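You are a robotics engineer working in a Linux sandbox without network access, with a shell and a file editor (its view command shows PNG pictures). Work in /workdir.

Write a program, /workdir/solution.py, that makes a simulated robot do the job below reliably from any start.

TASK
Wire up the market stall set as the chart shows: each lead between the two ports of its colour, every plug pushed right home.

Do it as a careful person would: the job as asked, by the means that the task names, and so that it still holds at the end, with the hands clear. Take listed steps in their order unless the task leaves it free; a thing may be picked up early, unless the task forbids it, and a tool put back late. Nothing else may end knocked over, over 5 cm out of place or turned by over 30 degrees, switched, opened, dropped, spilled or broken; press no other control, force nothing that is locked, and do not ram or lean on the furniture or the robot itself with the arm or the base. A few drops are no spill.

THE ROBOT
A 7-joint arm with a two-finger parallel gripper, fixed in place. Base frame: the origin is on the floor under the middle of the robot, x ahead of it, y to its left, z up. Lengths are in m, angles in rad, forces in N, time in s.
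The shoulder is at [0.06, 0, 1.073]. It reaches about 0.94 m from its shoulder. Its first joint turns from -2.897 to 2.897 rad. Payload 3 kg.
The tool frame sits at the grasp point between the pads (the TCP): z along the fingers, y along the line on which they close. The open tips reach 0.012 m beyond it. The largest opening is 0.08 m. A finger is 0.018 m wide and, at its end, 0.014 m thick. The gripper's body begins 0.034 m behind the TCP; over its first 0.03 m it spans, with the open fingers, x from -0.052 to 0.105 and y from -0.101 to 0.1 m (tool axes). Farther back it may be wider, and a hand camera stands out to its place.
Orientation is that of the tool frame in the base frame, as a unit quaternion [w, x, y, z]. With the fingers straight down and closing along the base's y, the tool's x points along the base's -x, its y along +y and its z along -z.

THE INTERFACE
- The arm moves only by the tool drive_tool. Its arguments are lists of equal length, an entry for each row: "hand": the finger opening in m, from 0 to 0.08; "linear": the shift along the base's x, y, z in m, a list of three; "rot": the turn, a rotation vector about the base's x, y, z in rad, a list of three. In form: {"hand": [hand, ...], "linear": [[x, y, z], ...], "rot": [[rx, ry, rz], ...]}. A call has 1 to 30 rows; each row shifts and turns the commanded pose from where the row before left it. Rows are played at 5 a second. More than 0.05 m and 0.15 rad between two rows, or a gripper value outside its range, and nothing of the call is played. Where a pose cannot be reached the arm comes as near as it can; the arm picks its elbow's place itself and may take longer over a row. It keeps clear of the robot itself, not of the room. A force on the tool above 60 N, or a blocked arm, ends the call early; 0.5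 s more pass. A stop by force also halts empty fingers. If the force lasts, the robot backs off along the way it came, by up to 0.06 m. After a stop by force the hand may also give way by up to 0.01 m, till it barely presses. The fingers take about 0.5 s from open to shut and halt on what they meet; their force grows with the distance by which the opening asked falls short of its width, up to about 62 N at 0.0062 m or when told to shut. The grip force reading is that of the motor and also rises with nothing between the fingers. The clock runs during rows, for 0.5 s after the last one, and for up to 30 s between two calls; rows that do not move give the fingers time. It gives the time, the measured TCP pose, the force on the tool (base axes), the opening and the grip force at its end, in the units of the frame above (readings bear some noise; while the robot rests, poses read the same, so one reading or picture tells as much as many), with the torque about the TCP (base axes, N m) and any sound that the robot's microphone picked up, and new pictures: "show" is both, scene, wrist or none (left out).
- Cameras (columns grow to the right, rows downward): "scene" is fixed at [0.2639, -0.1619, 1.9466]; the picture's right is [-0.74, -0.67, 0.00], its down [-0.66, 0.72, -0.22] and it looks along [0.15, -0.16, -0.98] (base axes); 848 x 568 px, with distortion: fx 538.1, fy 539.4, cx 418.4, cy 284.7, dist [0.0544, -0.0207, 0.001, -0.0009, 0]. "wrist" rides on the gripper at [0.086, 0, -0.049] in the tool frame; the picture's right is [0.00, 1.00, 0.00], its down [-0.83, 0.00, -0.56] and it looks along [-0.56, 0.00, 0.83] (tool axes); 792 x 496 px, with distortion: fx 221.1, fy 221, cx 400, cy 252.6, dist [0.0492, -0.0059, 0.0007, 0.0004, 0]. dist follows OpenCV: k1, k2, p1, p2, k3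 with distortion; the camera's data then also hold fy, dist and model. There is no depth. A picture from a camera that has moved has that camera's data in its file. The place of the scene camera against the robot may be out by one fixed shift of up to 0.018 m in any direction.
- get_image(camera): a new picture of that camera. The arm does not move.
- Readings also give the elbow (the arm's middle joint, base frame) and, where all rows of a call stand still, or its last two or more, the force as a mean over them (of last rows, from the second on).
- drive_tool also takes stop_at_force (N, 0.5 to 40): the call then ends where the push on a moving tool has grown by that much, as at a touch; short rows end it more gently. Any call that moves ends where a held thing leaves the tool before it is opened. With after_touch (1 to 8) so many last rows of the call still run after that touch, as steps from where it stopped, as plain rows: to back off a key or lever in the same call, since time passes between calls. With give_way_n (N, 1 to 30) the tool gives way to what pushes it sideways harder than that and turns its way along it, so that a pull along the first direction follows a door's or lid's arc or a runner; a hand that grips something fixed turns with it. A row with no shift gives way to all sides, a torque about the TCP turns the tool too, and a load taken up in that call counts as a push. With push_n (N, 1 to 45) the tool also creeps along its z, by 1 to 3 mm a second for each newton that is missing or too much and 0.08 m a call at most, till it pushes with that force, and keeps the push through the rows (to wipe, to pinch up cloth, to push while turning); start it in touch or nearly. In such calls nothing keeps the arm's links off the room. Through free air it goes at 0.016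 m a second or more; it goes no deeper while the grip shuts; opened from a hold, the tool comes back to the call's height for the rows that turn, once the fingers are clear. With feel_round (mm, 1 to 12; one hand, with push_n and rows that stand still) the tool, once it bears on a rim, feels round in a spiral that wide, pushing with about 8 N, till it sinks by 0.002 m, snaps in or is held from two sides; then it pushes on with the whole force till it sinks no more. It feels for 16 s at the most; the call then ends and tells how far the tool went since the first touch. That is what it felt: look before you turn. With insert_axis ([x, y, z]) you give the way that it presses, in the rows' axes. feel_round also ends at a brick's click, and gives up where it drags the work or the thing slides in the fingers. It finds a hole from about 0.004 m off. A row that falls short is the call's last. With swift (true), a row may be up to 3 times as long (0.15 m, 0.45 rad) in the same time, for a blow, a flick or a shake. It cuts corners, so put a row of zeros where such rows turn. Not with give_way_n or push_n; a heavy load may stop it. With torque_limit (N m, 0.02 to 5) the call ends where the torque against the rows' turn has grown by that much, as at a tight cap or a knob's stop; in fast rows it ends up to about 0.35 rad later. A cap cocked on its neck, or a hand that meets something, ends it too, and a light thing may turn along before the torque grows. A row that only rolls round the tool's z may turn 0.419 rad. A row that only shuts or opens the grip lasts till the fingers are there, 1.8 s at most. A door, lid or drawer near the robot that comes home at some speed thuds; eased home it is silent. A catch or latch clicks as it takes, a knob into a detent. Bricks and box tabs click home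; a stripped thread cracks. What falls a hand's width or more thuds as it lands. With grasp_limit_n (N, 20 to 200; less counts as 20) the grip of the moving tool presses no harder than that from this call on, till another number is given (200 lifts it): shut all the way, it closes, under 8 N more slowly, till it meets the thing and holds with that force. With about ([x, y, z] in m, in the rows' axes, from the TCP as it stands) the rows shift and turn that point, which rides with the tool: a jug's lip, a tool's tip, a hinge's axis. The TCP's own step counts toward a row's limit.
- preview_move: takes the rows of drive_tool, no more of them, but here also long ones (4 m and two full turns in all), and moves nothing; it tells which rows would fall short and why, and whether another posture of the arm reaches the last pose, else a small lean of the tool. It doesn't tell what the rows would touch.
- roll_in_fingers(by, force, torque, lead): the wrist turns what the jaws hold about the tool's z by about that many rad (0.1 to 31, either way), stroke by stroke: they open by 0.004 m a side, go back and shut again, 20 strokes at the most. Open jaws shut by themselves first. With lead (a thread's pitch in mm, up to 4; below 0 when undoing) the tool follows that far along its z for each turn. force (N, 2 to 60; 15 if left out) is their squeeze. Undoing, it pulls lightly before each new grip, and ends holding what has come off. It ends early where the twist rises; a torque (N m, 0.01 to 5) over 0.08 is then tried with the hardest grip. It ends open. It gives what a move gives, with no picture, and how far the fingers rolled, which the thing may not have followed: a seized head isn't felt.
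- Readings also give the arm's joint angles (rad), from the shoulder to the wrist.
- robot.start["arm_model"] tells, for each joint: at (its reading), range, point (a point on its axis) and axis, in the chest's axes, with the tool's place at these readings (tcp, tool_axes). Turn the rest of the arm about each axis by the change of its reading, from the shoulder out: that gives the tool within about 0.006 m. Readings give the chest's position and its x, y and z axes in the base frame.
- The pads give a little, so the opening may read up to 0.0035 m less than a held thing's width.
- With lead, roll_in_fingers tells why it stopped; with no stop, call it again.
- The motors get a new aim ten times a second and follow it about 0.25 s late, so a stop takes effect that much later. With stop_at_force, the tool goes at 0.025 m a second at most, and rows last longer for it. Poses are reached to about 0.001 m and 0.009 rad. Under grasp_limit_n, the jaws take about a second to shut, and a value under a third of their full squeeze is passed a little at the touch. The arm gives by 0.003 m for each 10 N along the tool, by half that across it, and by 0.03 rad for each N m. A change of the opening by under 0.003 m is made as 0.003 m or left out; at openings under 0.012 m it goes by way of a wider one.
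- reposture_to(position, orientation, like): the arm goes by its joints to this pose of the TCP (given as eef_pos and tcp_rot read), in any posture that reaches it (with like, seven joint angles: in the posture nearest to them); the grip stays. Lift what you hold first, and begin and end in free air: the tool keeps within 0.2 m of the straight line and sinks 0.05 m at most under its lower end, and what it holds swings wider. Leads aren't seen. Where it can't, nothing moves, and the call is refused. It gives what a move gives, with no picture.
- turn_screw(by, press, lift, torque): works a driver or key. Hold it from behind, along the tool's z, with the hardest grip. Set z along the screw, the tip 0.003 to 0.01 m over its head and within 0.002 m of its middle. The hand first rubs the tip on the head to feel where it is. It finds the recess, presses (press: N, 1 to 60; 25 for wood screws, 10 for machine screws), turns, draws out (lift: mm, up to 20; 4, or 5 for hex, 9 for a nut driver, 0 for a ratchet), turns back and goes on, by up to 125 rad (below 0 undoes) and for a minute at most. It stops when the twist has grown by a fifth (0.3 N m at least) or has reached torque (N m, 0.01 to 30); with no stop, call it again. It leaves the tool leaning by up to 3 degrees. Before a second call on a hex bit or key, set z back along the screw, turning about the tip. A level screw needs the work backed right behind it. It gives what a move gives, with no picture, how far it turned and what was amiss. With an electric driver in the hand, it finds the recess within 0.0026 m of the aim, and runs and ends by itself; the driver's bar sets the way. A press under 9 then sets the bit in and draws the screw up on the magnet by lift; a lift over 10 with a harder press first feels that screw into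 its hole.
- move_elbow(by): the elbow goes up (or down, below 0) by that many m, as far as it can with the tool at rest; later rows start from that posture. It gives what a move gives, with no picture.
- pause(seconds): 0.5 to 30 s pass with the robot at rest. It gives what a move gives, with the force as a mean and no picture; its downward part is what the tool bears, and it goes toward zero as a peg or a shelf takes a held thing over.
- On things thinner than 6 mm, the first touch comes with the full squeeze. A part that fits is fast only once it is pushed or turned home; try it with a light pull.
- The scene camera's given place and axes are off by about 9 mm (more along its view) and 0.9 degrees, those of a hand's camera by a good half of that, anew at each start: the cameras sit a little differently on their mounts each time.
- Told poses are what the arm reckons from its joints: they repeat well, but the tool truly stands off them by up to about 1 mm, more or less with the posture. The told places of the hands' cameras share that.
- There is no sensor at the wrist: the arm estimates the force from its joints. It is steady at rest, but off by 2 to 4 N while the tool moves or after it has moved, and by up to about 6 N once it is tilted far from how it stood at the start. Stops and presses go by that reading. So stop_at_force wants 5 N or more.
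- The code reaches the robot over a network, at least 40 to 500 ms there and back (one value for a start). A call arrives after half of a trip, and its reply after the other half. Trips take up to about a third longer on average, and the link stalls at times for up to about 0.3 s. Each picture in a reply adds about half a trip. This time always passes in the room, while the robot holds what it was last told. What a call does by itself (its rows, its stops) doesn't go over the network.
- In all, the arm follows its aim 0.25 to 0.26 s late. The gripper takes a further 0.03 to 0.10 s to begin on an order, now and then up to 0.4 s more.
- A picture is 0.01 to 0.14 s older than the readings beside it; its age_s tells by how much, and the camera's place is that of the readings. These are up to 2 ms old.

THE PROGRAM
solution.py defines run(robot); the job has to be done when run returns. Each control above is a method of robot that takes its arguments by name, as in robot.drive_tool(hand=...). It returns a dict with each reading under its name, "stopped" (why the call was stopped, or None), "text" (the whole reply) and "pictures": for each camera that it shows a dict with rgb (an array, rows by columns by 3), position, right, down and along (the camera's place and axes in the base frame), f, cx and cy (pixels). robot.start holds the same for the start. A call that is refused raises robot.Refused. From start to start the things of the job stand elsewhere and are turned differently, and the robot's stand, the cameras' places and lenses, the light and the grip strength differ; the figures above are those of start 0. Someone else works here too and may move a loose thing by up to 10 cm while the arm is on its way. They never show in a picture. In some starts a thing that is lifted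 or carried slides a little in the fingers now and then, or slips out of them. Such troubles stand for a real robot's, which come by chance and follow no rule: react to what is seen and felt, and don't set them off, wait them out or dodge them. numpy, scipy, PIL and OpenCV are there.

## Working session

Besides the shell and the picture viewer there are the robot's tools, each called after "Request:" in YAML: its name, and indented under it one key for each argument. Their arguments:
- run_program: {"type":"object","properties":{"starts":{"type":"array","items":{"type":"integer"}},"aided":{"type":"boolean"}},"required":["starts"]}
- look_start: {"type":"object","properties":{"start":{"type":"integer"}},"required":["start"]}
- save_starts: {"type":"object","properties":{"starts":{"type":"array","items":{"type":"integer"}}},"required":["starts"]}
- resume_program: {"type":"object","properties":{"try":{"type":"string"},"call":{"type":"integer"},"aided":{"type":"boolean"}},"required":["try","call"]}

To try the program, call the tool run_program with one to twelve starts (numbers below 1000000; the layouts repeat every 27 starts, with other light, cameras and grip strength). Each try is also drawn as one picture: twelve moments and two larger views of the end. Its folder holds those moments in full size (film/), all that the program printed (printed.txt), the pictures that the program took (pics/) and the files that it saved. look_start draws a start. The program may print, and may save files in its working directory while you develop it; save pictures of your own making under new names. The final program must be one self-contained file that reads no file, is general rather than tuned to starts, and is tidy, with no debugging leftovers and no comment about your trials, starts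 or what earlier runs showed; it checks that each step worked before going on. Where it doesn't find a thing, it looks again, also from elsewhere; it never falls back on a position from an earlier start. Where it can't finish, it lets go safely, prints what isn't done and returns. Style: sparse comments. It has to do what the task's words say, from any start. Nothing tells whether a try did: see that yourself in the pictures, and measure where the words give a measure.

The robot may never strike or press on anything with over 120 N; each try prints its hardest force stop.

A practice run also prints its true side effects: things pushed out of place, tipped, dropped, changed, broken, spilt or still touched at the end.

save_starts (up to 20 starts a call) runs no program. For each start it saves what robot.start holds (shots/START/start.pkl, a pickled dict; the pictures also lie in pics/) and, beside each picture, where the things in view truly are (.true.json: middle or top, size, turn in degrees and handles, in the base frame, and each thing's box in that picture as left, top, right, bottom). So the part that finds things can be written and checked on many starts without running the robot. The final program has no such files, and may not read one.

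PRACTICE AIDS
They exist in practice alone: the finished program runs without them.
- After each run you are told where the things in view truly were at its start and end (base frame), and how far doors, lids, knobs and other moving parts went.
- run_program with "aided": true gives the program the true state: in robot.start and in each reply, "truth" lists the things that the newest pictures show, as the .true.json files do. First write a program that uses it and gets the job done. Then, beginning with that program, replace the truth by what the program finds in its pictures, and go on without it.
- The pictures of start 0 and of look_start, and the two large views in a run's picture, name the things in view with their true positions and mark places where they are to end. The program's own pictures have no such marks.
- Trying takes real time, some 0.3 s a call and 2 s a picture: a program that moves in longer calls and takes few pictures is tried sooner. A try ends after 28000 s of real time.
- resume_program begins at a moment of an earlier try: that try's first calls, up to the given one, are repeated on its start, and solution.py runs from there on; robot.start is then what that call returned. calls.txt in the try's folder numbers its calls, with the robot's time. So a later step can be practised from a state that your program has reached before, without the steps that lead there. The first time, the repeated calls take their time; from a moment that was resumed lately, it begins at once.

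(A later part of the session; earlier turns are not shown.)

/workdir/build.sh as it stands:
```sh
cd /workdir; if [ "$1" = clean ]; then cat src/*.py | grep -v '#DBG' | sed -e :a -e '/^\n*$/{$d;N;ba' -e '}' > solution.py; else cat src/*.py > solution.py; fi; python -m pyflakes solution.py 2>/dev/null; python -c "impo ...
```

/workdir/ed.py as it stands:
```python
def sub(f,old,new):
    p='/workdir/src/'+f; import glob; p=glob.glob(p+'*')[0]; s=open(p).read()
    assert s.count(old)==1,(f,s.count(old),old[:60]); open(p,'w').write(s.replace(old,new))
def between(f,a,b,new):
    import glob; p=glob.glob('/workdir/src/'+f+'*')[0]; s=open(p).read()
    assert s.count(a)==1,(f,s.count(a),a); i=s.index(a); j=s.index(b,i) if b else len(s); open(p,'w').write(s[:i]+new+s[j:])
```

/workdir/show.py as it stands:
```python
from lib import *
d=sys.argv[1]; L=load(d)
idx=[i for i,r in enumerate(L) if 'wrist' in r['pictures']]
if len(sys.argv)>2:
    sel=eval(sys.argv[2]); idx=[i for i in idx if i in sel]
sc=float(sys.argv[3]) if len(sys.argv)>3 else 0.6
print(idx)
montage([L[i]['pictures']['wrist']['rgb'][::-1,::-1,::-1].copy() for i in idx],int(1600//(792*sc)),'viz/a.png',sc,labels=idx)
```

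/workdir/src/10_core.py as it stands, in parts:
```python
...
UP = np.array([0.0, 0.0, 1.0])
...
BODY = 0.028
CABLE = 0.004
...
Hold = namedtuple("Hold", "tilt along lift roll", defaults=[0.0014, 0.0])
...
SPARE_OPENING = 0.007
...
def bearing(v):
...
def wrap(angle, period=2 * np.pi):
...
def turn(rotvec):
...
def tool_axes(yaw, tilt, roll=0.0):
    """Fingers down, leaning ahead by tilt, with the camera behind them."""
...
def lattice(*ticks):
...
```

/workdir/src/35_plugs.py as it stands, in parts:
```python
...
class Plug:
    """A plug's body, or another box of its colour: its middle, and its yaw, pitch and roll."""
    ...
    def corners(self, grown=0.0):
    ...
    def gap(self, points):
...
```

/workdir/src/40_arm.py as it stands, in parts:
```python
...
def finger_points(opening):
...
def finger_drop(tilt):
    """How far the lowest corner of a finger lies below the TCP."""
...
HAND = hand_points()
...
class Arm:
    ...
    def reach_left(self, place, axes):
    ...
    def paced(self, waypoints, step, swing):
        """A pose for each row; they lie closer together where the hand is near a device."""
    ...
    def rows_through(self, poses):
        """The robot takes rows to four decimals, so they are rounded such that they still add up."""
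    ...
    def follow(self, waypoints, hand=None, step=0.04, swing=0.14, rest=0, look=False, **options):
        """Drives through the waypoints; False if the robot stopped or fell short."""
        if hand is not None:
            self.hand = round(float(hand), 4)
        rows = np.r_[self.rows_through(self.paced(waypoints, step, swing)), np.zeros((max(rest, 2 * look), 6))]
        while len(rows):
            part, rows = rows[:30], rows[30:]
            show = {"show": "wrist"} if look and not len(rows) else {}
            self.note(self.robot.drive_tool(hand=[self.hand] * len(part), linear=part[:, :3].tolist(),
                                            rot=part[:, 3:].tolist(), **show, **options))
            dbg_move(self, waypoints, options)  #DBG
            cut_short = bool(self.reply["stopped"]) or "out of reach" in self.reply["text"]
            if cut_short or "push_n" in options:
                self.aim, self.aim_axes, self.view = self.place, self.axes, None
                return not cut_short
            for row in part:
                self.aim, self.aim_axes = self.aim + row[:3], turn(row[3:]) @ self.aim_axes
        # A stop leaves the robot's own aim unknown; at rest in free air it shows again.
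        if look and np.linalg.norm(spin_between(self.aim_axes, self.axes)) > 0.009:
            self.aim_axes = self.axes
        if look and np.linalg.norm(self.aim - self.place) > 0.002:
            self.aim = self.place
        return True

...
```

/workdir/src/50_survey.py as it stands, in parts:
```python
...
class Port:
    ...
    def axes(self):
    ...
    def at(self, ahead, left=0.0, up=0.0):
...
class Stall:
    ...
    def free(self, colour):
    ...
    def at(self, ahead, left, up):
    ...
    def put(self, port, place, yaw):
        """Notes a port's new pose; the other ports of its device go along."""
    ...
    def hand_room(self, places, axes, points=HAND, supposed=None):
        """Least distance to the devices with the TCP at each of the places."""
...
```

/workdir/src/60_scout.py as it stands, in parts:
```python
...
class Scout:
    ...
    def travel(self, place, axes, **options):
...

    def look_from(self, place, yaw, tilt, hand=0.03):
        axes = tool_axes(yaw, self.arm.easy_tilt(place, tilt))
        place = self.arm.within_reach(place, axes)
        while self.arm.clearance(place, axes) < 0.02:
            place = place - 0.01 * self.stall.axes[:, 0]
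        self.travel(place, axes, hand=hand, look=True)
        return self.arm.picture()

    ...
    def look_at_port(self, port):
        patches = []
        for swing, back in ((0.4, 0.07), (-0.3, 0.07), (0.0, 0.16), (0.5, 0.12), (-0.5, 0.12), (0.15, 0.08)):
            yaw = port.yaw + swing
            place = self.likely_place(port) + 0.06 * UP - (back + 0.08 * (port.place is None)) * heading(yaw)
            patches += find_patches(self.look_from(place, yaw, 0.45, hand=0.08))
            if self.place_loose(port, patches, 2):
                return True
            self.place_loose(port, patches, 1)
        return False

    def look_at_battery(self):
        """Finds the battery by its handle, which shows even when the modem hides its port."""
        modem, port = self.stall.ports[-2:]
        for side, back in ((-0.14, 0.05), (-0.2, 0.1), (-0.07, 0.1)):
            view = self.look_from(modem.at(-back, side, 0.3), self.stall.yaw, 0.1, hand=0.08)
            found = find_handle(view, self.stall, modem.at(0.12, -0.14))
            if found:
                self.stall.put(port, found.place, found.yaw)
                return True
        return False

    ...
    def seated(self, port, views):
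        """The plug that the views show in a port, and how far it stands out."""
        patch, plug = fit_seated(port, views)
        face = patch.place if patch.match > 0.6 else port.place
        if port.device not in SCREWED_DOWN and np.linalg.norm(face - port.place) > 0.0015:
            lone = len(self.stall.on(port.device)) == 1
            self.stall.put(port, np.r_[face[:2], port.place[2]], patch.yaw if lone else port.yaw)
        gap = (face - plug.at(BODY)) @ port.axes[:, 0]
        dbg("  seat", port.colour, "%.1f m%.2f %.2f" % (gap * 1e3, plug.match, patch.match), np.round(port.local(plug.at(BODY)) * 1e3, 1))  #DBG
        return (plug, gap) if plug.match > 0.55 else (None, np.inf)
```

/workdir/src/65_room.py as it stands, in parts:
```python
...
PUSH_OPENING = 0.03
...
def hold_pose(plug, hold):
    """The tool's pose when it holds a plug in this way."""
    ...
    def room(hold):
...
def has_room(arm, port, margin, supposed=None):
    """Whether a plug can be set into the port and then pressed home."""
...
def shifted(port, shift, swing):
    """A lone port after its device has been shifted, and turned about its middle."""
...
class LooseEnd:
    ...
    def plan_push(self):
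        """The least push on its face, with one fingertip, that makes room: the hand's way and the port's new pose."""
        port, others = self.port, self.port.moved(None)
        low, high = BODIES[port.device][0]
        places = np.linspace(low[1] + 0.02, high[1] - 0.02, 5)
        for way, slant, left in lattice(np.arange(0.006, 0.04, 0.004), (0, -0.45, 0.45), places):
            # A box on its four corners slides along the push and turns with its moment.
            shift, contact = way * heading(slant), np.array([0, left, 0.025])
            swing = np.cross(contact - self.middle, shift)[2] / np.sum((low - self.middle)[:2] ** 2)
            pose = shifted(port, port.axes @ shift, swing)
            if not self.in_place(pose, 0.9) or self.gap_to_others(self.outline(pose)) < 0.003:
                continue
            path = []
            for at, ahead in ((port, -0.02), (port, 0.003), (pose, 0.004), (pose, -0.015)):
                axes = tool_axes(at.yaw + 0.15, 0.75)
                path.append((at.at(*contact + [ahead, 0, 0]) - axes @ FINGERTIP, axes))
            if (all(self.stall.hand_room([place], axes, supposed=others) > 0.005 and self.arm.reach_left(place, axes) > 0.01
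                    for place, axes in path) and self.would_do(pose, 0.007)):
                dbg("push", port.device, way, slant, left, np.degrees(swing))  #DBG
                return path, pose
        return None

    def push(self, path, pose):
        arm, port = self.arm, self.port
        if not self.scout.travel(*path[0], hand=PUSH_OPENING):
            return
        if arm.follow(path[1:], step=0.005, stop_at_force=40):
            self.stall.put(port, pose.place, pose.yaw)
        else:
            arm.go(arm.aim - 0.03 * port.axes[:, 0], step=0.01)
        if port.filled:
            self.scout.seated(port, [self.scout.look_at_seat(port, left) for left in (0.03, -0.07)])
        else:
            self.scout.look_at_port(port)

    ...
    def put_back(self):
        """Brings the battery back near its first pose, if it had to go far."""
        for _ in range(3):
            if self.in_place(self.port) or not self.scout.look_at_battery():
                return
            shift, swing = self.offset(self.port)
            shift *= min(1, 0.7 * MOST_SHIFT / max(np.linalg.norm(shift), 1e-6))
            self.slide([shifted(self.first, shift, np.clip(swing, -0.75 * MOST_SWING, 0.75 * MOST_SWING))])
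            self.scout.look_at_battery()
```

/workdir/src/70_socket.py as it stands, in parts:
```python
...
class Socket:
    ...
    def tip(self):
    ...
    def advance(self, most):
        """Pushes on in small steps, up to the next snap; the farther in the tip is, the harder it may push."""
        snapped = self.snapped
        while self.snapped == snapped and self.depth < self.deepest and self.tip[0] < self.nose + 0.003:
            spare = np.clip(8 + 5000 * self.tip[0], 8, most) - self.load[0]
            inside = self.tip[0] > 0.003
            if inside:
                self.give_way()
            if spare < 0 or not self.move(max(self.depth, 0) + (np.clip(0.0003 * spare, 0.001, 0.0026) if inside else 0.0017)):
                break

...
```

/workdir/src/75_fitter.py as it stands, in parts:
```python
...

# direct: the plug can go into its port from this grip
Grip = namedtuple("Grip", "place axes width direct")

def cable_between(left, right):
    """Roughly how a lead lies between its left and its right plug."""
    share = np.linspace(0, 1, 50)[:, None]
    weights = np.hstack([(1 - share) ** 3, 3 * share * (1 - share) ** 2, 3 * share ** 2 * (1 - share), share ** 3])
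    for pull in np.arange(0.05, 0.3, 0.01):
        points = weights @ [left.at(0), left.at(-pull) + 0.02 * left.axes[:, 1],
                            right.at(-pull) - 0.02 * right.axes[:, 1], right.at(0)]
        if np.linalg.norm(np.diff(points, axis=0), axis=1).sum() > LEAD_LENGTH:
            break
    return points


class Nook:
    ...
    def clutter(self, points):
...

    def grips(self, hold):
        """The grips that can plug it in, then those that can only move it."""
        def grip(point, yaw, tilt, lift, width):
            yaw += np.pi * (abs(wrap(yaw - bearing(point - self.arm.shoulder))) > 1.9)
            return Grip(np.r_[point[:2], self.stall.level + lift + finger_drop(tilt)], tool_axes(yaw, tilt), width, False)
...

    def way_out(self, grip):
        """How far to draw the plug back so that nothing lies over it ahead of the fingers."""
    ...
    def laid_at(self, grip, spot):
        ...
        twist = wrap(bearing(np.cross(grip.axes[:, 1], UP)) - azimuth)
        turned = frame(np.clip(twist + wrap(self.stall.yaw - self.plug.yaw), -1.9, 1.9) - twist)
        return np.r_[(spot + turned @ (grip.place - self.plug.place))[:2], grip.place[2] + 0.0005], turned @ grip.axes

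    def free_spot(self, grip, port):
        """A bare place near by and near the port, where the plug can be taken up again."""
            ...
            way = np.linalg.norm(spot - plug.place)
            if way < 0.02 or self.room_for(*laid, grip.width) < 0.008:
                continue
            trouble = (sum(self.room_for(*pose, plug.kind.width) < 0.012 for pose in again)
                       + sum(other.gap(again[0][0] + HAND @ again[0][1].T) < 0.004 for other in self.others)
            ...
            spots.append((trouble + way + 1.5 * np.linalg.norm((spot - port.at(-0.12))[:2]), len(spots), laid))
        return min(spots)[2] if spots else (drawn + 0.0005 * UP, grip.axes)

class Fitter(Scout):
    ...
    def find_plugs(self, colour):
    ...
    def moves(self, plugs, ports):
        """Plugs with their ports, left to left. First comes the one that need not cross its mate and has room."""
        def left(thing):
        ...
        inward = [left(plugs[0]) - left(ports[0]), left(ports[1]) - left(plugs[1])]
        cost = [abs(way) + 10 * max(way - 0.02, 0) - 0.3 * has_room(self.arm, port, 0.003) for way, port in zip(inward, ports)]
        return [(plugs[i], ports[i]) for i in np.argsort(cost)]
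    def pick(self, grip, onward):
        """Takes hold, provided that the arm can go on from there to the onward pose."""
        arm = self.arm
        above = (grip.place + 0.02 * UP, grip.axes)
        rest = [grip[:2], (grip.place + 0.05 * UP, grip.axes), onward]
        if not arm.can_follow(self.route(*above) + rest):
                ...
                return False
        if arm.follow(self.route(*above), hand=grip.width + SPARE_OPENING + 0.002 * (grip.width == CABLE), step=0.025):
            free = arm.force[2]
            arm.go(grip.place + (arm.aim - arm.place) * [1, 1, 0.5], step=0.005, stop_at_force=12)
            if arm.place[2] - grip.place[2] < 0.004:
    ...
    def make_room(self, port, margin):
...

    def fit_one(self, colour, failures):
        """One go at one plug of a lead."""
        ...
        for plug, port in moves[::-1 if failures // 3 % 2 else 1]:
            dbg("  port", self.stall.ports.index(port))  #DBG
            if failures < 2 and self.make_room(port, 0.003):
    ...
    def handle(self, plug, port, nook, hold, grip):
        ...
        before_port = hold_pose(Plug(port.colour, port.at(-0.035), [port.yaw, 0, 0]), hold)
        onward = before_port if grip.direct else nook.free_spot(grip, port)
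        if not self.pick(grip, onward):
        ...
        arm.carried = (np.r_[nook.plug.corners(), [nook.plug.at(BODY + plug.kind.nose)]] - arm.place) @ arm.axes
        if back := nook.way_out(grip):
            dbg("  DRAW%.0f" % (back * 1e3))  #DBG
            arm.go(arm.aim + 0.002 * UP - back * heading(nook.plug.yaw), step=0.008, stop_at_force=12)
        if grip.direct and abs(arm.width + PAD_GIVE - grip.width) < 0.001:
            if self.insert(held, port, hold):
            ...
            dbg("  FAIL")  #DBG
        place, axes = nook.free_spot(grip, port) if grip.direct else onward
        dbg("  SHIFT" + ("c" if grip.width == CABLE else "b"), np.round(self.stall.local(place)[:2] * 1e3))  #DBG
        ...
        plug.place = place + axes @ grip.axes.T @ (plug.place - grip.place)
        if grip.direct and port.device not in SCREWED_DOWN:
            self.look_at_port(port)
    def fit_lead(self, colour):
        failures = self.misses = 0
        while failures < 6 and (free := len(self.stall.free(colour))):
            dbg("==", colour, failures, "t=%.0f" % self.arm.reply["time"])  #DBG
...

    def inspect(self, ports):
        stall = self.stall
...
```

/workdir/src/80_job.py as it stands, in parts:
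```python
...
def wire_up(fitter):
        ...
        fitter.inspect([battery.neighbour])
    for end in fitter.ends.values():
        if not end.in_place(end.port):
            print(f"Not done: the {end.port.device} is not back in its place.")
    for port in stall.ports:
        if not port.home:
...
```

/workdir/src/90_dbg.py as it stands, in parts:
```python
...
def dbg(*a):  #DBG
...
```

```bash
cd /workdir && tail -22 runs/024_start2/solution.py | cut -c1-220; for n in 026 027 028; do echo; cut -c1-200 runs/${n}_start5/printed.txt | head -14; done; tail -25 runs/028_start5/solution.py | cut -c1-220
```

```text
import numpy as np
def run(robot):
    y=np.radians(-7.0); a=np.array([np.cos(y),np.sin(y),0]); l=np.array([-a[1],a[0],0])
    p0=np.array(robot.start['eef_pos']); aim=[p0+[0.0069,0.0019,0.0016]]
    def go(ps,hand=0.0,**o):
        rows=np.diff([aim[0]]+ps,axis=0).round(4); n=len(rows)
        r=robot.drive_tool(hand=[hand]*n,linear=rows.tolist(),rot=[[0,0,0]]*n,**o)
        aim[0]=np.array(r['eef_pos']) if r['stopped'] else aim[0]+rows.sum(0)
        f=np.array(r['wrist_force'])@a
        print('%.0f'%f,r['stopped'][11:18]+r['stopped'][58:66] if r['stopped'] else '',r.get('heard',''),sep='',end=' ')
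        return None if r['stopped'] else f
    off=0.001
    for left,hand in ((0.03,0.0),(0.03,0.014),(0.05,0.0),(0.05,0.014)):
        print('\n',left,hand)
        b=p0+left*l+off*a
        go([aim[0]-0.008*a,aim[0]-0.016*a,b-0.01*a,b-0.01*a,b-0.007*a,b-0.005*a,b-0.003*a],hand)
        for i in range(20):
            b=p0+left*l+off*a
            f=go([b+d*0.001*a+(0.001*np.sin(k+i))*l for k,d in enumerate([0,-2,1,2,3]*6)],hand)
            if f is not None: off+=(f+7)*0.00015

[-18.0, 12.4, 2.6]
{'slow': [80.00000000000001, [(3, 60), (5, 60), (5, 60), (3, 60), (3, 60), (3, 60), (3, 60), (3, 60)]], 'fast': [80.57142857142857, [(4, 60), (4, 60), (4, 60), (4, 60), (4, 60), (6, 60), (4, 60), (4, 
[-1.4, 1.9, 0.4]

tilt.95 12 50 [60, 60, 60, 60, 60, 60] [-16.1, 12.5, 3.1] 0.0251
open30 12 64 [] [-16.6, 9.1, -0.5] 0.0271
tilt.9yaw 13 62 [60] [-14.4, 8.3, 1.6] 0.0262
open70 13 64 [] [-18.1, -9.3, 1.0] 0.0237
Traceback (most recent call last):
  File "solution.py", line 13, in run
    go([aim[0]-0.015*a,q+(off-0.02)*a],hand); go([q+(off-0.02)*a]*5,hand,rot)
    ~~^^^^^^^^^^^^^^^^^^^^^^^^^^^^^^^^^^^^^^
  File "solution.py", line 7, in go
    r=robot.drive_tool(hand=[hand]*n,linear=rows.tolist(),rot=[(rot/n).tolist()]*n,**o)

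open30 14 92 [60, 60] [-26.7, 13.4, 0.5] 0.0326
open30 yaw.15 18 96 [] [-24.0, 15.1, 4.7] 0.0348
open50 yaw.15 21 96 [] [-20.4, 12.8, 0.9] 0.0384
shut yaw.15 17 91 [60, 60] [-28.3, 9.5, 0.9] 0.0496
        r=robot.drive_tool(hand=[hand]*n,linear=rows.tolist(),rot=[(rot/n).tolist()]*n,**o)
        aim[0]=np.array(r['eef_pos']) if r['stopped'] else aim[0]+rows.sum(0)
        return r
    off=0.02
    for name,hand,rot,up in (('open30',0.03,0*l,0),('open30 yaw.15',0.03,0.15*U,0),('open50 yaw.15',0.05,0.15*U-0.1*l,0),('shut yaw.15',0.0,0.15*U,0)):
        q=p0+up*U+(hand/2)*l
        go([aim[0]-0.015*a,(aim[0]-0.015*a+q+(off-0.02)*a)/2,q+(off-0.02)*a],hand); go([q+(off-0.02)*a]*5,hand,rot)
        off-=0.008
        go([q+(off-0.005)*a,q+off*a],hand)
        for k in range(12):
            off+=0.0015; f=-np.array(go([q+off*a],hand)['wrist_force'])@a
            if f>14: break
        n=0;S=[]
        for i in range(24):
            go([q+(off-0.015)*a],hand)
            ps=[]
            for c in range(4):
                off+=0.00009; b=q+off*a+rng.uniform(0,0.004)*l
                ps+=[b+d*0.001*a for d in [-10,-5,0,0,-5,-10,-15]]
            r=go(ps,hand)
            if r['stopped']:
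                row,g=map(int,re.findall(r'\d+',r['stopped'])[:2]); n+=row/7; S.append(g)
            else: n+=4
        print(name,round(f),round(n),S,go([q+(off+d)*a for d in (-0.015,-0.01,-0.005,0)],hand)['wrist_force'],round(off,4))
        go([aim[0]-0.025*a],hand); go([aim[0]]*5,hand,-rot); go([aim[0]+0.008*a],hand)
```

```bash
cd /workdir && cat > solution.py <<'EOF'
import numpy as np
def run(robot):
    y=np.radians(-21.0); a=np.array([np.cos(y),np.sin(y),0]); l=np.array([-a[1],a[0],0])
    d=a*np.cos(0.45)-l*np.sin(0.45)
    p0=np.array(robot.start['eef_pos'])
    def go(rows,**o):
        n=len(rows); r=robot.drive_tool(hand=[0.03]*n,linear=np.round(rows,4).tolist(),rot=[[0,0,0]]*n,**o)
        f=np.array(r['wrist_force']); p=(np.array(r['eef_pos'])-p0)*1e3
        print('%.0f,%.0f:%.0f,%.0f,%.0f'%(p@a,p@l,f@a,f@l,f[2]),(r['stopped'] or '')[10:70],end=' | ')
    go([0.005*a]*4)
    for i in range(18): go([0.002*d])
EOF
```

```text
(no output)
```

Request:
resume_program:
  try: "030_start2"
  call: 19

```text
start 2: the program ran to its end; ended at 70 s after 19 calls; force stops 1, the hardest at 60 N; side effects: stall battery is still touched; picture: runs/033_start2/film.png
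truly, at the start (base frame, m): orange lead middle [0.576, 0.464, 0.749]; orange plug middle [0.703, 0.462, 0.754], turned -111.0 degrees; orange plug middle [0.673, 0.381, 0.754], turned -111.0 degrees; blue lead middle [0.534, 0.227, 0.749]; blue plug middle [0.634, 0.304, 0.751], turned -72.0 degrees; blue plug middle [0.66, 0.222, 0.751], turned -72.0 degrees; green lead middle [0.557, 0.046, 0.749]; green plug middle [0.669, 0.105, 0.751], turned -82.0 degrees; green plug middle [0.68, 0.02, 0.751], turned -82.0 degrees; yellow lead middle [0.572, -0.078, 0.749]; yellow plug middle [0.695, -0.046, 0.754], turned -95.0 degrees; yellow plug middle [0.687, -0.132, 0.754], turned -95.0 degrees; red lead middle [0.507, -0.255, 0.749]; red plug middle [0.605, -0.175, 0.752], turned -71.0 degrees; red plug middle [0.633, -0.257, 0.752], turned -71.0 degrees
truly, at the end (base frame, m): orange lead middle [0.576, 0.464, 0.749]; orange plug middle [0.703, 0.462, 0.754], turned -111.0 degrees; orange plug middle [0.673, 0.381, 0.754], turned -111.0 degrees; blue lead middle [0.534, 0.227, 0.749]; blue plug middle [0.634, 0.304, 0.751], turned -72.0 degrees; blue plug middle [0.66, 0.222, 0.751], turned -72.0 degrees; green lead middle [0.557, 0.046, 0.749]; green plug middle [0.669, 0.105, 0.751], turned -82.0 degrees; green plug middle [0.68, 0.02, 0.751], turned -82.0 degrees; yellow lead middle [0.572, -0.078, 0.749]; yellow plug middle [0.695, -0.046, 0.754], turned -95.0 degrees; yellow plug middle [0.687, -0.132, 0.754], turned -95.0 degrees; red lead middle [0.507, -0.255, 0.749]; red plug middle [0.605, -0.175, 0.752], turned -71.0 degrees; red plug middle [0.633, -0.257, 0.752], turned -71.0 degrees; battery pack middle [0.863, -0.404, 0.83], turned -104.0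 degrees
19,-0:-7,2,2  | 19,-1:-13,4,2  | 19,-1:-18,6,3  | 21,-3:-19,5,4  | 22,-5:-22,4,5  | 24,-6:-23,2,4  | 25,-8:-21,2,4  | 26,-9:-24,3,5  | 29,-11:-22,-0,4  | 30,-12:0,0,0  row 1: the force on the tool passed its limit at 60 N (the  | 30,-12:-8,3,2  | 30,-12:-14,5,2  | 31,-14:-16,5,2  | 32,-15:-20,4,4  | 34,-17:-21,5,5  | 35,-19:-21,1,4  | 36,-21:-21,-2,0  | 37,-23:-20,-3,-1  | 40,-24:-23,-2,-1  |
```

```bash
cd /workdir && python - <<'EOF'
s=open('solution.py').read()
s=s[:s.index('    for i in range(18)')]+'''    go([0.002*d]*2)
    for step,o in ((0.001,{}),(0.001,dict(stop_at_force=40)),(0.002,{}),(0.002,dict(stop_at_force=40)),(0.005,{})):
        print('\\n',step,o)
        for i in range(2): go([step*d]*int(round(0.008/step)),**o)
'''
open('solution.py','w').write(s)
EOF
```

```text
(no output)
```

Request:
resume_program:
  try: "030_start2"
  call: 19

```text
start 2: the program ran to its end; ended at 71 s after 12 calls; force stops 2, the hardest at 60 N; side effects: stall battery is still touched; picture: runs/034_start2/film.png
truly, at the start (base frame, m): orange lead middle [0.576, 0.464, 0.749]; orange plug middle [0.703, 0.462, 0.754], turned -111.0 degrees; orange plug middle [0.673, 0.381, 0.754], turned -111.0 degrees; blue lead middle [0.534, 0.227, 0.749]; blue plug middle [0.634, 0.304, 0.751], turned -72.0 degrees; blue plug middle [0.66, 0.222, 0.751], turned -72.0 degrees; green lead middle [0.557, 0.046, 0.749]; green plug middle [0.669, 0.105, 0.751], turned -82.0 degrees; green plug middle [0.68, 0.02, 0.751], turned -82.0 degrees; yellow lead middle [0.572, -0.078, 0.749]; yellow plug middle [0.695, -0.046, 0.754], turned -95.0 degrees; yellow plug middle [0.687, -0.132, 0.754], turned -95.0 degrees; red lead middle [0.507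, -0.255, 0.749]; red plug middle [0.605, -0.175, 0.752], turned -71.0 degrees; red plug middle [0.633, -0.257, 0.752], turned -71.0 degrees
truly, at the end (base frame, m): orange lead middle [0.576, 0.464, 0.749]; orange plug middle [0.703, 0.462, 0.754], turned -111.0 degrees; orange plug middle [0.673, 0.381, 0.754], turned -111.0 degrees; blue lead middle [0.534, 0.227, 0.749]; blue plug middle [0.634, 0.304, 0.751], turned -72.0 degrees; blue plug middle [0.66, 0.222, 0.751], turned -72.0 degrees; green lead middle [0.557, 0.046, 0.749]; green plug middle [0.669, 0.105, 0.751], turned -82.0 degrees; green plug middle [0.68, 0.02, 0.751], turned -82.0 degrees; yellow lead middle [0.572, -0.078, 0.749]; yellow plug middle [0.695, -0.046, 0.754], turned -95.0 degrees; yellow plug middle [0.687, -0.132, 0.754], turned -95.0 degrees; red lead middle [0.507, -0.255, 0.749]; red plug middle [0.605, -0.175, 0.752], turned -71.0 degrees; red plug middle [0.633, -0.257, 0.752], turned -71.0 degrees; battery pack middle [0.891, -0.413, 0.83], turned -97.0 degrees
19,-0:-7,2,2  | 19,-1:-18,6,3  | 
 0.001 {}
24,-7:-25,3,6  | 31,-12:-24,-2,7  | 
 0.001 {'stop_at_force': 40}
38,-18:-26,-3,7  | 40,-16:-4,-0,-0  row 3: the force on the tool passed its limit at 60 N (the  | 
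 0.002 {}
41,-23:-21,-1,-0  | 48,-27:-22,-3,1  | 
 0.002 {'stop_at_force': 40}
55,-32:-23,-3,-1  | 63,-35:-22,-4,1  | 
 0.005 {}
74,-41:-17,-6,8  | 75,-42:1,1,0  row 2: the force on the tool passed its limit at 60 N (the  |
```

```bash
cd /workdir && awk '/#222 /,/#233 /' runs/030_start3/dbg.txt | cut -c1-150; python show.py runs/030_start3 "[15,16,17,212,213,222,223,232,233]" 0.66
```

```text
   #222 t=372.8 [ 0.517  -0.0412  0.8456] err [-0.3  0.1 -1.2] F [-0.31 -0.88 -0.12] w 0.0298 0.2 P  
  plugs y[-142.  -86.] 21 m0.88
  port 5
   #223 t=375.5 [ 0.4661 -0.0776  0.8083] err [-0.5 -0.  -1.1] F [-0.46 -1.26  0.06] w 0.0399 0.0 P  
  plug [-141.7  -86.3   -0.1] [19.7  3.2 -1.1] 0.88
  grips D24 D46 b33 b35 b16 b49 b57 b30 c4 c4 c4 b40 b53 b31 b57 b53 trace 11
   preview every row is in reach
   #224 t=378.4 [ 0.4397 -0.0811  0.7634] err [ 0.7  0.7 -1.2] F [ 0.2 -1.7  0.5] w 0.0128 0.2   
   #225 t=379.8 [ 0.4387 -0.0824  0.7442] err [ 0.4  0.1 -1. ] F [-1.1 -1.   1.1] w 0.0128 0.8   
   #226 t=381.4 [ 0.4387 -0.0824  0.7443] err [ 0.4  0.1 -0.9] F [-0.69 -1.28  1.29] w 0.0025 34.1   
  DRAW66
   #227 t=384.6 [ 0.3726 -0.0887  0.7463] err [ 0.2  0.7 -0.9] F [ 0.2 -1.5 -0.3] w 0.0025 33.4   
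  SHIFTc [-167.  -13.]
   #228 t=387.9 [0.4738 0.0029 0.7635] err [ 0.3  1.4 -1.6] F [-0.5 -1.  -1.2] w 0.0025 33.7   
   #229 t=389.5 [0.4736 0.0018 0.7446] err [ 0.1  0.3 -0.5] F [-0.2 -1.9  1.9] w 0.0025 33.6   
   #230 t=390.4 [0.4734 0.0019 0.7453] err [-0.1  0.4  0.2] F [-1.92 -1.36  6.26] w 0.0073 0.0  stopped in row 1: the force on the tool passed its lim
   #231 t=391.6 [0.4723 0.0018 0.7939] err [-0.1 -0.3 -1.4] F [ 0.5 -1.3  0.4] w 0.013 0.1   
== yellow 2 t=392
   #232 t=393.5 [ 0.4893 -0.0472  0.8458] err [ 0.  -0.1 -1. ] F [-0.75 -1.42  0.31] w 0.03 0.0 P  
  plugs y[-123.  -11.] 23 m0.94
  port 5
   #233 t=396.0 [ 0.5022 -0.0097  0.8078] err [-0.2  0.1 -1.5] F [-0.24 -1.49  0.34] w 0.0401 0.2 P  
[15, 16, 17, 212, 213, 222, 223, 232, 233]
```

View /workdir/viz/a.png

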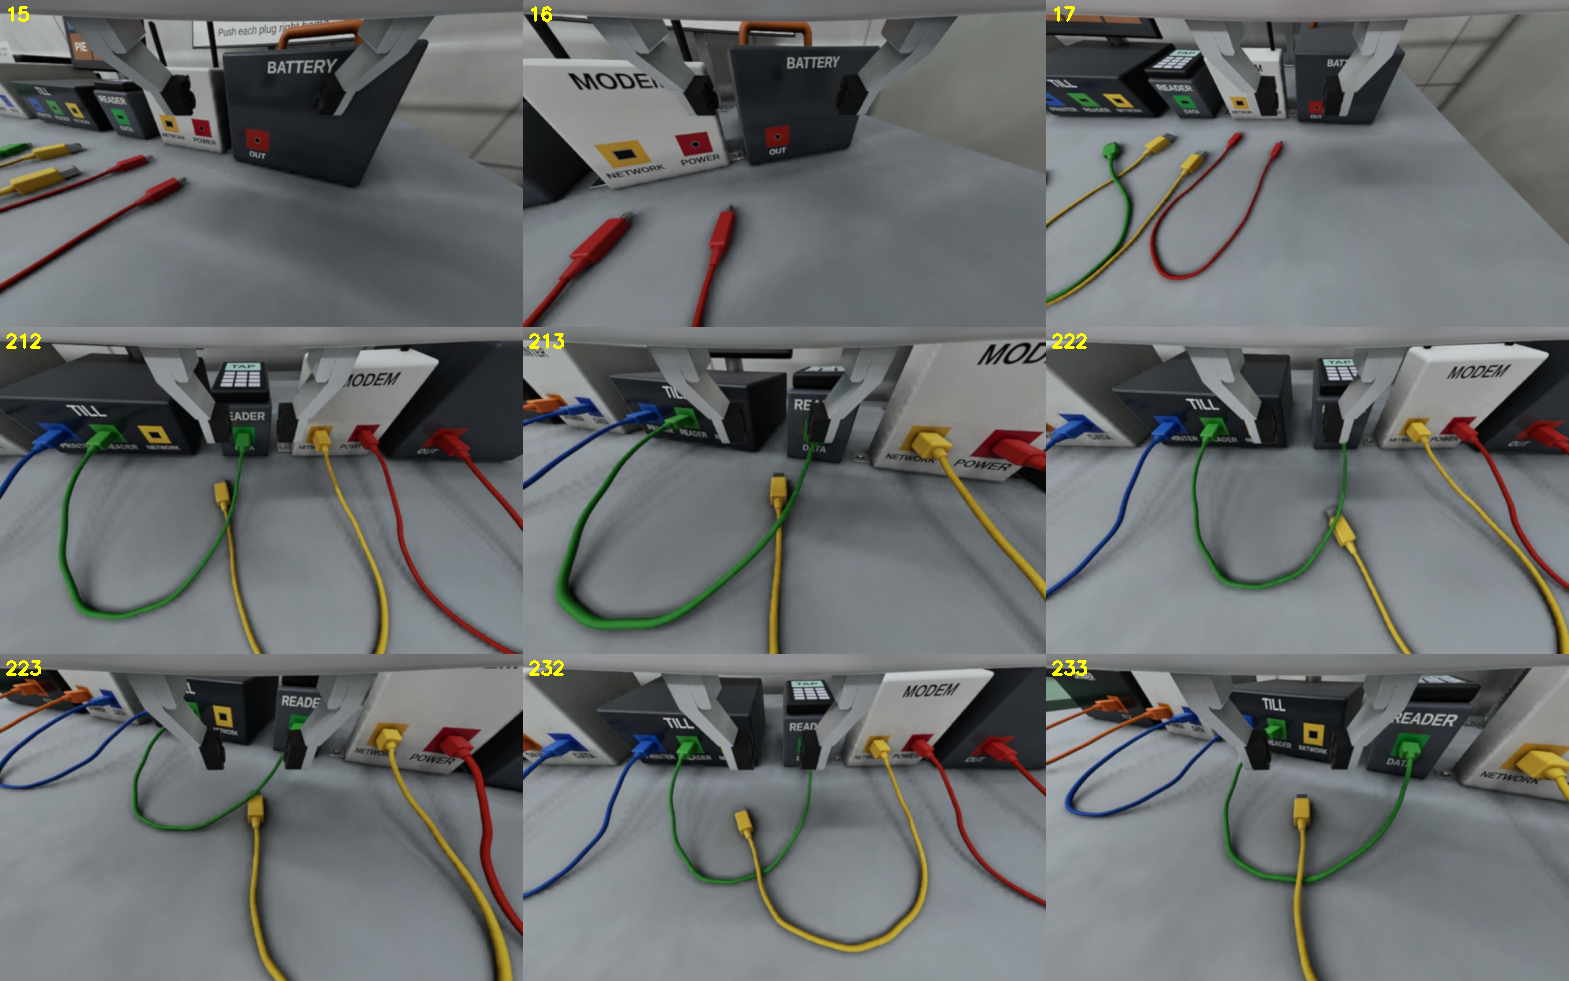

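```bash
cd /workdir && cp -r src src_030 && python - <<'EOF'
from ed import *
# fingers open only under way
sub('40','''        if hand is not None:
            self.hand = round(float(hand), 4)
        rows = np.r_[self.rows_through(self.paced(waypoints, step, swing)), np.zeros((max(rest, 2 * look), 6))]
        while len(rows):''','''        narrow = self.hand
        if hand is not None:
            self.hand = round(float(hand), 4)
        rows = np.r_[self.rows_through(self.paced(waypoints, step, swing)), np.zeros((max(rest, 2 * look), 6))]
        # The fingers open only once the hand is well on its way.
        rows = np.c_[rows, np.where(np.arange(len(rows)) < (len(rows) - 3) // 2, min(narrow, self.hand), self.hand)]
        while len(rows):''')
sub('40','''drive_tool(hand=[self.hand] * len(part), linear=part[:, :3].tolist(),
                                            rot=part[:, 3:].tolist()''','''drive_tool(hand=part[:, 6].tolist(), linear=part[:, :3].tolist(),
                                            rot=part[:, 3:6].tolist()''')
sub('60','def look_from(self, place, yaw, tilt, hand=0.03):\n','def look_from(self, place, yaw, tilt, hand=0.08):\n        """The hand goes wide open, so that no plug can catch behind the fingers."""\n')
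sub('60','self.look_from(place, yaw, 0.45, hand=0.08)','self.look_from(place, yaw, 0.45)')
sub('60','self.stall.yaw, 0.1, hand=0.08)','self.stall.yaw, 0.1)')
sub('60','return (plug, gap) if plug.match > 0.55 else (None, np.inf)','''likely = port.snapped and abs(gap) < 0.003
        return (plug, gap) if plug.match > (0.3 if likely else 0.55) else (None, np.inf)''')
# pushes
sub('65','return path, pose\n','return path, port.axes @ shift, swing\n')
sub('65',"the hand's way and the port's new pose.","the hand's way, the shift and the swing.")
between('65','    def push(self, path, pose):','        if port.filled:','''    def push(self, path, shift, swing):
        arm, port = self.arm, self.port
        if not self.scout.travel(*path[0], hand=PUSH_OPENING):
            return
        arm.go(*path[1], step=0.004)
        for _ in range(4):
            before = arm.place
            if arm.go(*path[2], step=0.002, stop_at_force=40) or np.linalg.norm(arm.place - before) < 0.002:
                break
        share = np.clip(1 - np.linalg.norm(arm.aim - path[2][0]) / np.linalg.norm(path[2][0] - path[1][0]), 0, 1)
        arm.go(arm.aim - 0.02 * port.axes[:, 0], step=0.01)
        pose = shifted(port, share * shift, share * swing)
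        self.stall.put(port, pose.place, pose.yaw)
''')
sub('65','(pose, 0.004), (pose, -0.015)):','(pose, 0.004)):')
# grips
between('75','# direct: the plug can go','def cable_between','''# plug: how the plug will lie in the fingers, for a grip from which it can go into its port
Grip = namedtuple("Grip", "place axes opening width plug")


''')
between('75','    def grips(self, hold):','    def way_out(','''    def squared(self, skew, hold):
        """The plug once fingers that close at this angle to it have turned it their way and squeezed it ahead."""
        plug, pivot = self.plug, hold.along + 0.005 + 0.01 * abs(skew)
        middle = plug.at(pivot) + turn(skew * UP) @ (plug.at(BODY / 2 + 0.01 * abs(skew)) - plug.at(pivot))
        return Plug(plug.colour, middle, plug.angles + [skew, 0, 0])

    def grips(self, hold):
        """The grips that can plug it in, then those that can only move it."""
        def grip(point, yaw, tilt, lift, width):
            yaw += np.pi * (abs(wrap(yaw - bearing(point - self.arm.shoulder))) > 1.9)
            place = np.r_[point[:2], self.stall.level + lift + finger_drop(tilt)]
            return Grip(place, tool_axes(yaw, tilt), max(width + SPARE_OPENING, 0.013), width, None)

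        plug, width, over_cable = self.plug, self.plug.kind.width, CABLE + 0.001
        holds = [hold._replace(roll=0.0)]
        if hold.along > 0 and plug.kind.height > 2.5 * CABLE:
            holds.append(Hold(hold.tilt, hold.along + 0.001, over_cable))
        astray = wrap(self.stall.yaw - plug.yaw)
        for skew, way in itertools.product(np.copysign(1, astray) * np.array([0, 0.25, 0.5, -0.3, 0.7]), holds):
            if abs(astray - skew) < 1.7:
                held = self.squared(skew, way)
                yield Grip(*hold_pose(held, way), width + SPARE_OPENING + 0.021 * abs(skew), width, held)
        for tilt in (0.1, 0.5):
            for lift, along in itertools.product((0.002, over_cable), (0.012, 0.022, 0.003)):
                yield grip(plug.at(along), plug.yaw, tilt, lift, width)
            for point, yaw in self.trace[2::3]:
                yield grip(point, yaw, tilt - 0.05, 0.0004, CABLE)

    def room_for(self, place, axes, opening=0.024):
        hand = np.r_[HAND, finger_points(opening)]
        return min(self.stall.hand_room(place + np.outer([0, 0.02, 0.04], UP), axes, hand), self.arm.reach_left(place, axes))

    def in_jaws(self, place, axes, opening):
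        """How much of the leads lies under or between the open fingers, or under the hand."""
        half = opening / 2 + 0.013
        jaws = place + lattice(np.linspace(-0.009, 0.009, 7), np.arange(-half, half, 0.002),
                               np.linspace(-0.004, 0.012, 7)) @ axes.T
        clears_cable = jaws[:, 2].min() > self.stall.level + CABLE
        jaws = jaws[jaws[:, 2] > self.stall.level + 0.0015] + clears_cable * CABLE / 2 * UP
        hand = place + np.r_[HAND, finger_points(opening)] @ axes.T
        return self.clutter(jaws).sum() + 100 * sum(other.gap(hand) < 0.002 for other in self.others)

    def choose_grip(self, hold, misses):
        """The first grip with room for the hand and nothing else in the jaws, or the least hampered."""
        rated = [(max(self.in_jaws(*grip[:3]), 4), order, grip) for order, grip in enumerate(self.grips(hold))
                 if self.room_for(*grip[:3]) > 0.003]
        dbg("  grips", *["%s%d" % ("D" + "k" * int((g.opening - g.width - 0.005) / 0.005) if g.plug else "c" if g.width == CABLE else "b", c) for c, _, g in (rated[:1] + sorted(rated)[misses ** 2 % len(rated):][:1] if rated else [])], "trace", len(self.trace))  #DBG
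        return sorted(rated)[misses ** 2 % len(rated)][2] if rated else None

''')
sub('75','grip.place[2] + 0.0005], turned','grip.place[2] + 0.0015], turned')
sub('75','self.room_for(*laid, grip.width) < 0.008','self.room_for(*laid) < 0.008')
sub('75','self.room_for(*pose, plug.kind.width) < 0.012','self.room_for(*pose) < 0.012')
sub('75','(drawn + 0.0005 * UP, grip.axes)','(drawn + 0.0015 * UP, grip.axes)')
sub('75','wrap(self.stall.yaw - self.plug.yaw), -1.9','wrap(self.stall.yaw - (grip.plug or self.plug).yaw), -1.9')
sub('75','First comes the one that need not cross its mate and has room.','First comes the shorter way, unless it crosses the other plug.')
sub('75','cost = [abs(way) + 10 * max(way - 0.02, 0) - 0.3 * has_room(self.arm, port, 0.003) for way, port in zip(inward, ports)]',
 'cost = [np.linalg.norm(plug.place - port.place) + 10 * max(way - 0.02, 0) for plug, port, way in zip(plugs, ports, inward)]')
between('75','        above = (grip.place + 0.02 * UP, grip.axes)','        rest = [grip[:2]','''        # Coming with a little more lean than the grip needs lets the arm turn its wrist over in good time.
        above = (grip.place + 0.02 * UP, grip.axes @ turn([0, -0.08 * bool(grip.plug), 0]))
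''')
sub('75','hand=grip.width + SPARE_OPENING + 0.002 * (grip.width == CABLE), step','hand=grip.opening, step')
sub('75','* [1, 1, 0.5], step=0.005, stop_at_force=12)','* [1, 1, 0.5], grip.axes, step=0.005, stop_at_force=12)')
between('75','        onward = before_port if grip.direct','        if back := nook.way_out(grip):','''        onward = before_port if grip.plug else nook.free_spot(grip, port)
        if not self.pick(grip, onward):
            self.misses += 1
            return
        self.misses = 0
        taken = grip.plug or nook.plug
        held = (taken.place - arm.place) @ arm.axes * [1, 0, 1]
        arm.carried = (np.r_[taken.corners(), [taken.at(BODY + plug.kind.nose)]] - arm.place) @ arm.axes
''')
sub('75','if grip.direct and abs(arm.width','if grip.plug and abs(arm.width')
sub('75','nook.free_spot(grip, port) if grip.direct else onward','nook.free_spot(grip, port) if grip.plug else onward')
sub('75','if grip.direct and port.device','if grip.plug and port.device')
between('75','    def fit_one(self, colour, failures):','            dbg("  port"','''    def fit_one(self, plugs, ports, failures):
        """One go at one plug of a lead."""
        for plug, port in self.moves(plugs, ports)[::-1 if failures // 3 % 2 else 1]:
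''')
between('75','        while failures < 6 and (free','    def inspect(','''        while failures < 8 and (ports := self.stall.free(colour)):
            dbg("==", colour, failures, "t=%.0f" % self.arm.reply["time"])  #DBG
            plugs = self.find_plugs(colour)
            if not plugs:
                return
            self.fit_one(plugs, ports, failures)
            failures = failures + 1 if self.stall.free(colour) == ports else 0

''')
sub('70','self.tip[0] < self.nose + 0.003:','self.tip[0] < self.nose + 0.005:')
sub('80','''    for _ in range(3):
        colours =''','''    for end in fitter.ends.values():
        end.make_room()
    for _ in range(3):
        colours =''')
EOF
grep -n "direct" src/*; cat sum.py | head -60; sh build.sh
```

```text
import sys,re
def summarize(d,lo=0,hi=10**9):
    cur=None;out=[]
    for l in open('runs/%s/dbg.txt'%d):
        l=l.rstrip()
        m=re.match(r'   #(\d+) ',l)
        if m:
            n=int(m.group(1))
            if cur is not None:
                if 'passed its limit' in l: cur+=' !STOP%s@%d'%(re.search(r'limit at (\d+)',l).group(1),n)
                elif 'out of reach' in l: cur+=' !REACH@%d'%n
                elif 'unwound' in l: cur+=' UNW'
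                elif 'sank' in l or 'felt' in l: cur+=' FEEL'
                elif 'changed by as much' in l: cur+=' touch'
                elif 'stopped' in l: cur+=' !'+l[l.index('stopped'):][16:50]
            continue
        if l.startswith('=='):
            if cur: out.append((n0,cur))
            n0=n+1
            p=l.split(); cur='#%d %s%s'%(n0,p[1][0],p[2])
        elif cur is None: continue
        elif l.startswith('  plug '):
            v=[float(x) for x in re.findall(r'-?\d+\.?\d*',l)]
            cur+=' (%.0f,%.0f|%.0f,%.0f'%(v[0],v[1],v[3],v[4])+(' m%.1f)'%v[6] if v[6]<0.85 else ')')
        elif l.startswith('  port'): cur+='>'+l.split()[1]
        elif l.startswith('  grips'): cur+=' '+'/'.join(l.split()[1:3] if l.split()[1]!='D4' else [])
        elif l.startswith('  held'):
            v=[float(x) for x in re.findall(r'-?\d+\.?\d*',l)]
            cur+=' h(%.1f m%.1f)'%(v[2],v[5]) if abs(v[2])>1.2 else ''
        elif l.startswith('      d='):
            v=[float(x) for x in re.findall(r'-?\d+\.?\d*',l)]
            if v[0]>0: cur+=' %.1f:%.0f'%(v[1],v[4])+('*' if 'snap' in l else '')+('POP' if 'pop' in l else '')
        elif l.startswith('  seat'):
            v=[float(x) for x in re.findall(r'-?\d+\.?\d*',l)]
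            cur+=' S%s%.1f'%(l.split()[1][0],v[0])+('(m%.2f %.2f)'%(v[1],v[2]) if min(v[1:3])<0.8 else '')
        elif l.startswith('   preview'):
            if 'short' in l: cur+=' noprev'
        elif l.startswith('  plugs'): cur+='.'
        elif l.startswith('  sight'):
            if 'sight []' in l: cur+=' nosight'
        elif l.startswith('loose'): cur+=' L'
        else: cur+=' '+l.strip()[:40]
    out.append((n0,cur))
    for n0,c in out:
        if lo<=n0<=hi: print(c[:900])
if __name__=='__main__':
    summarize(sys.argv[1],*[int(a) for a in sys.argv[2:]])
1861 solution.py
```

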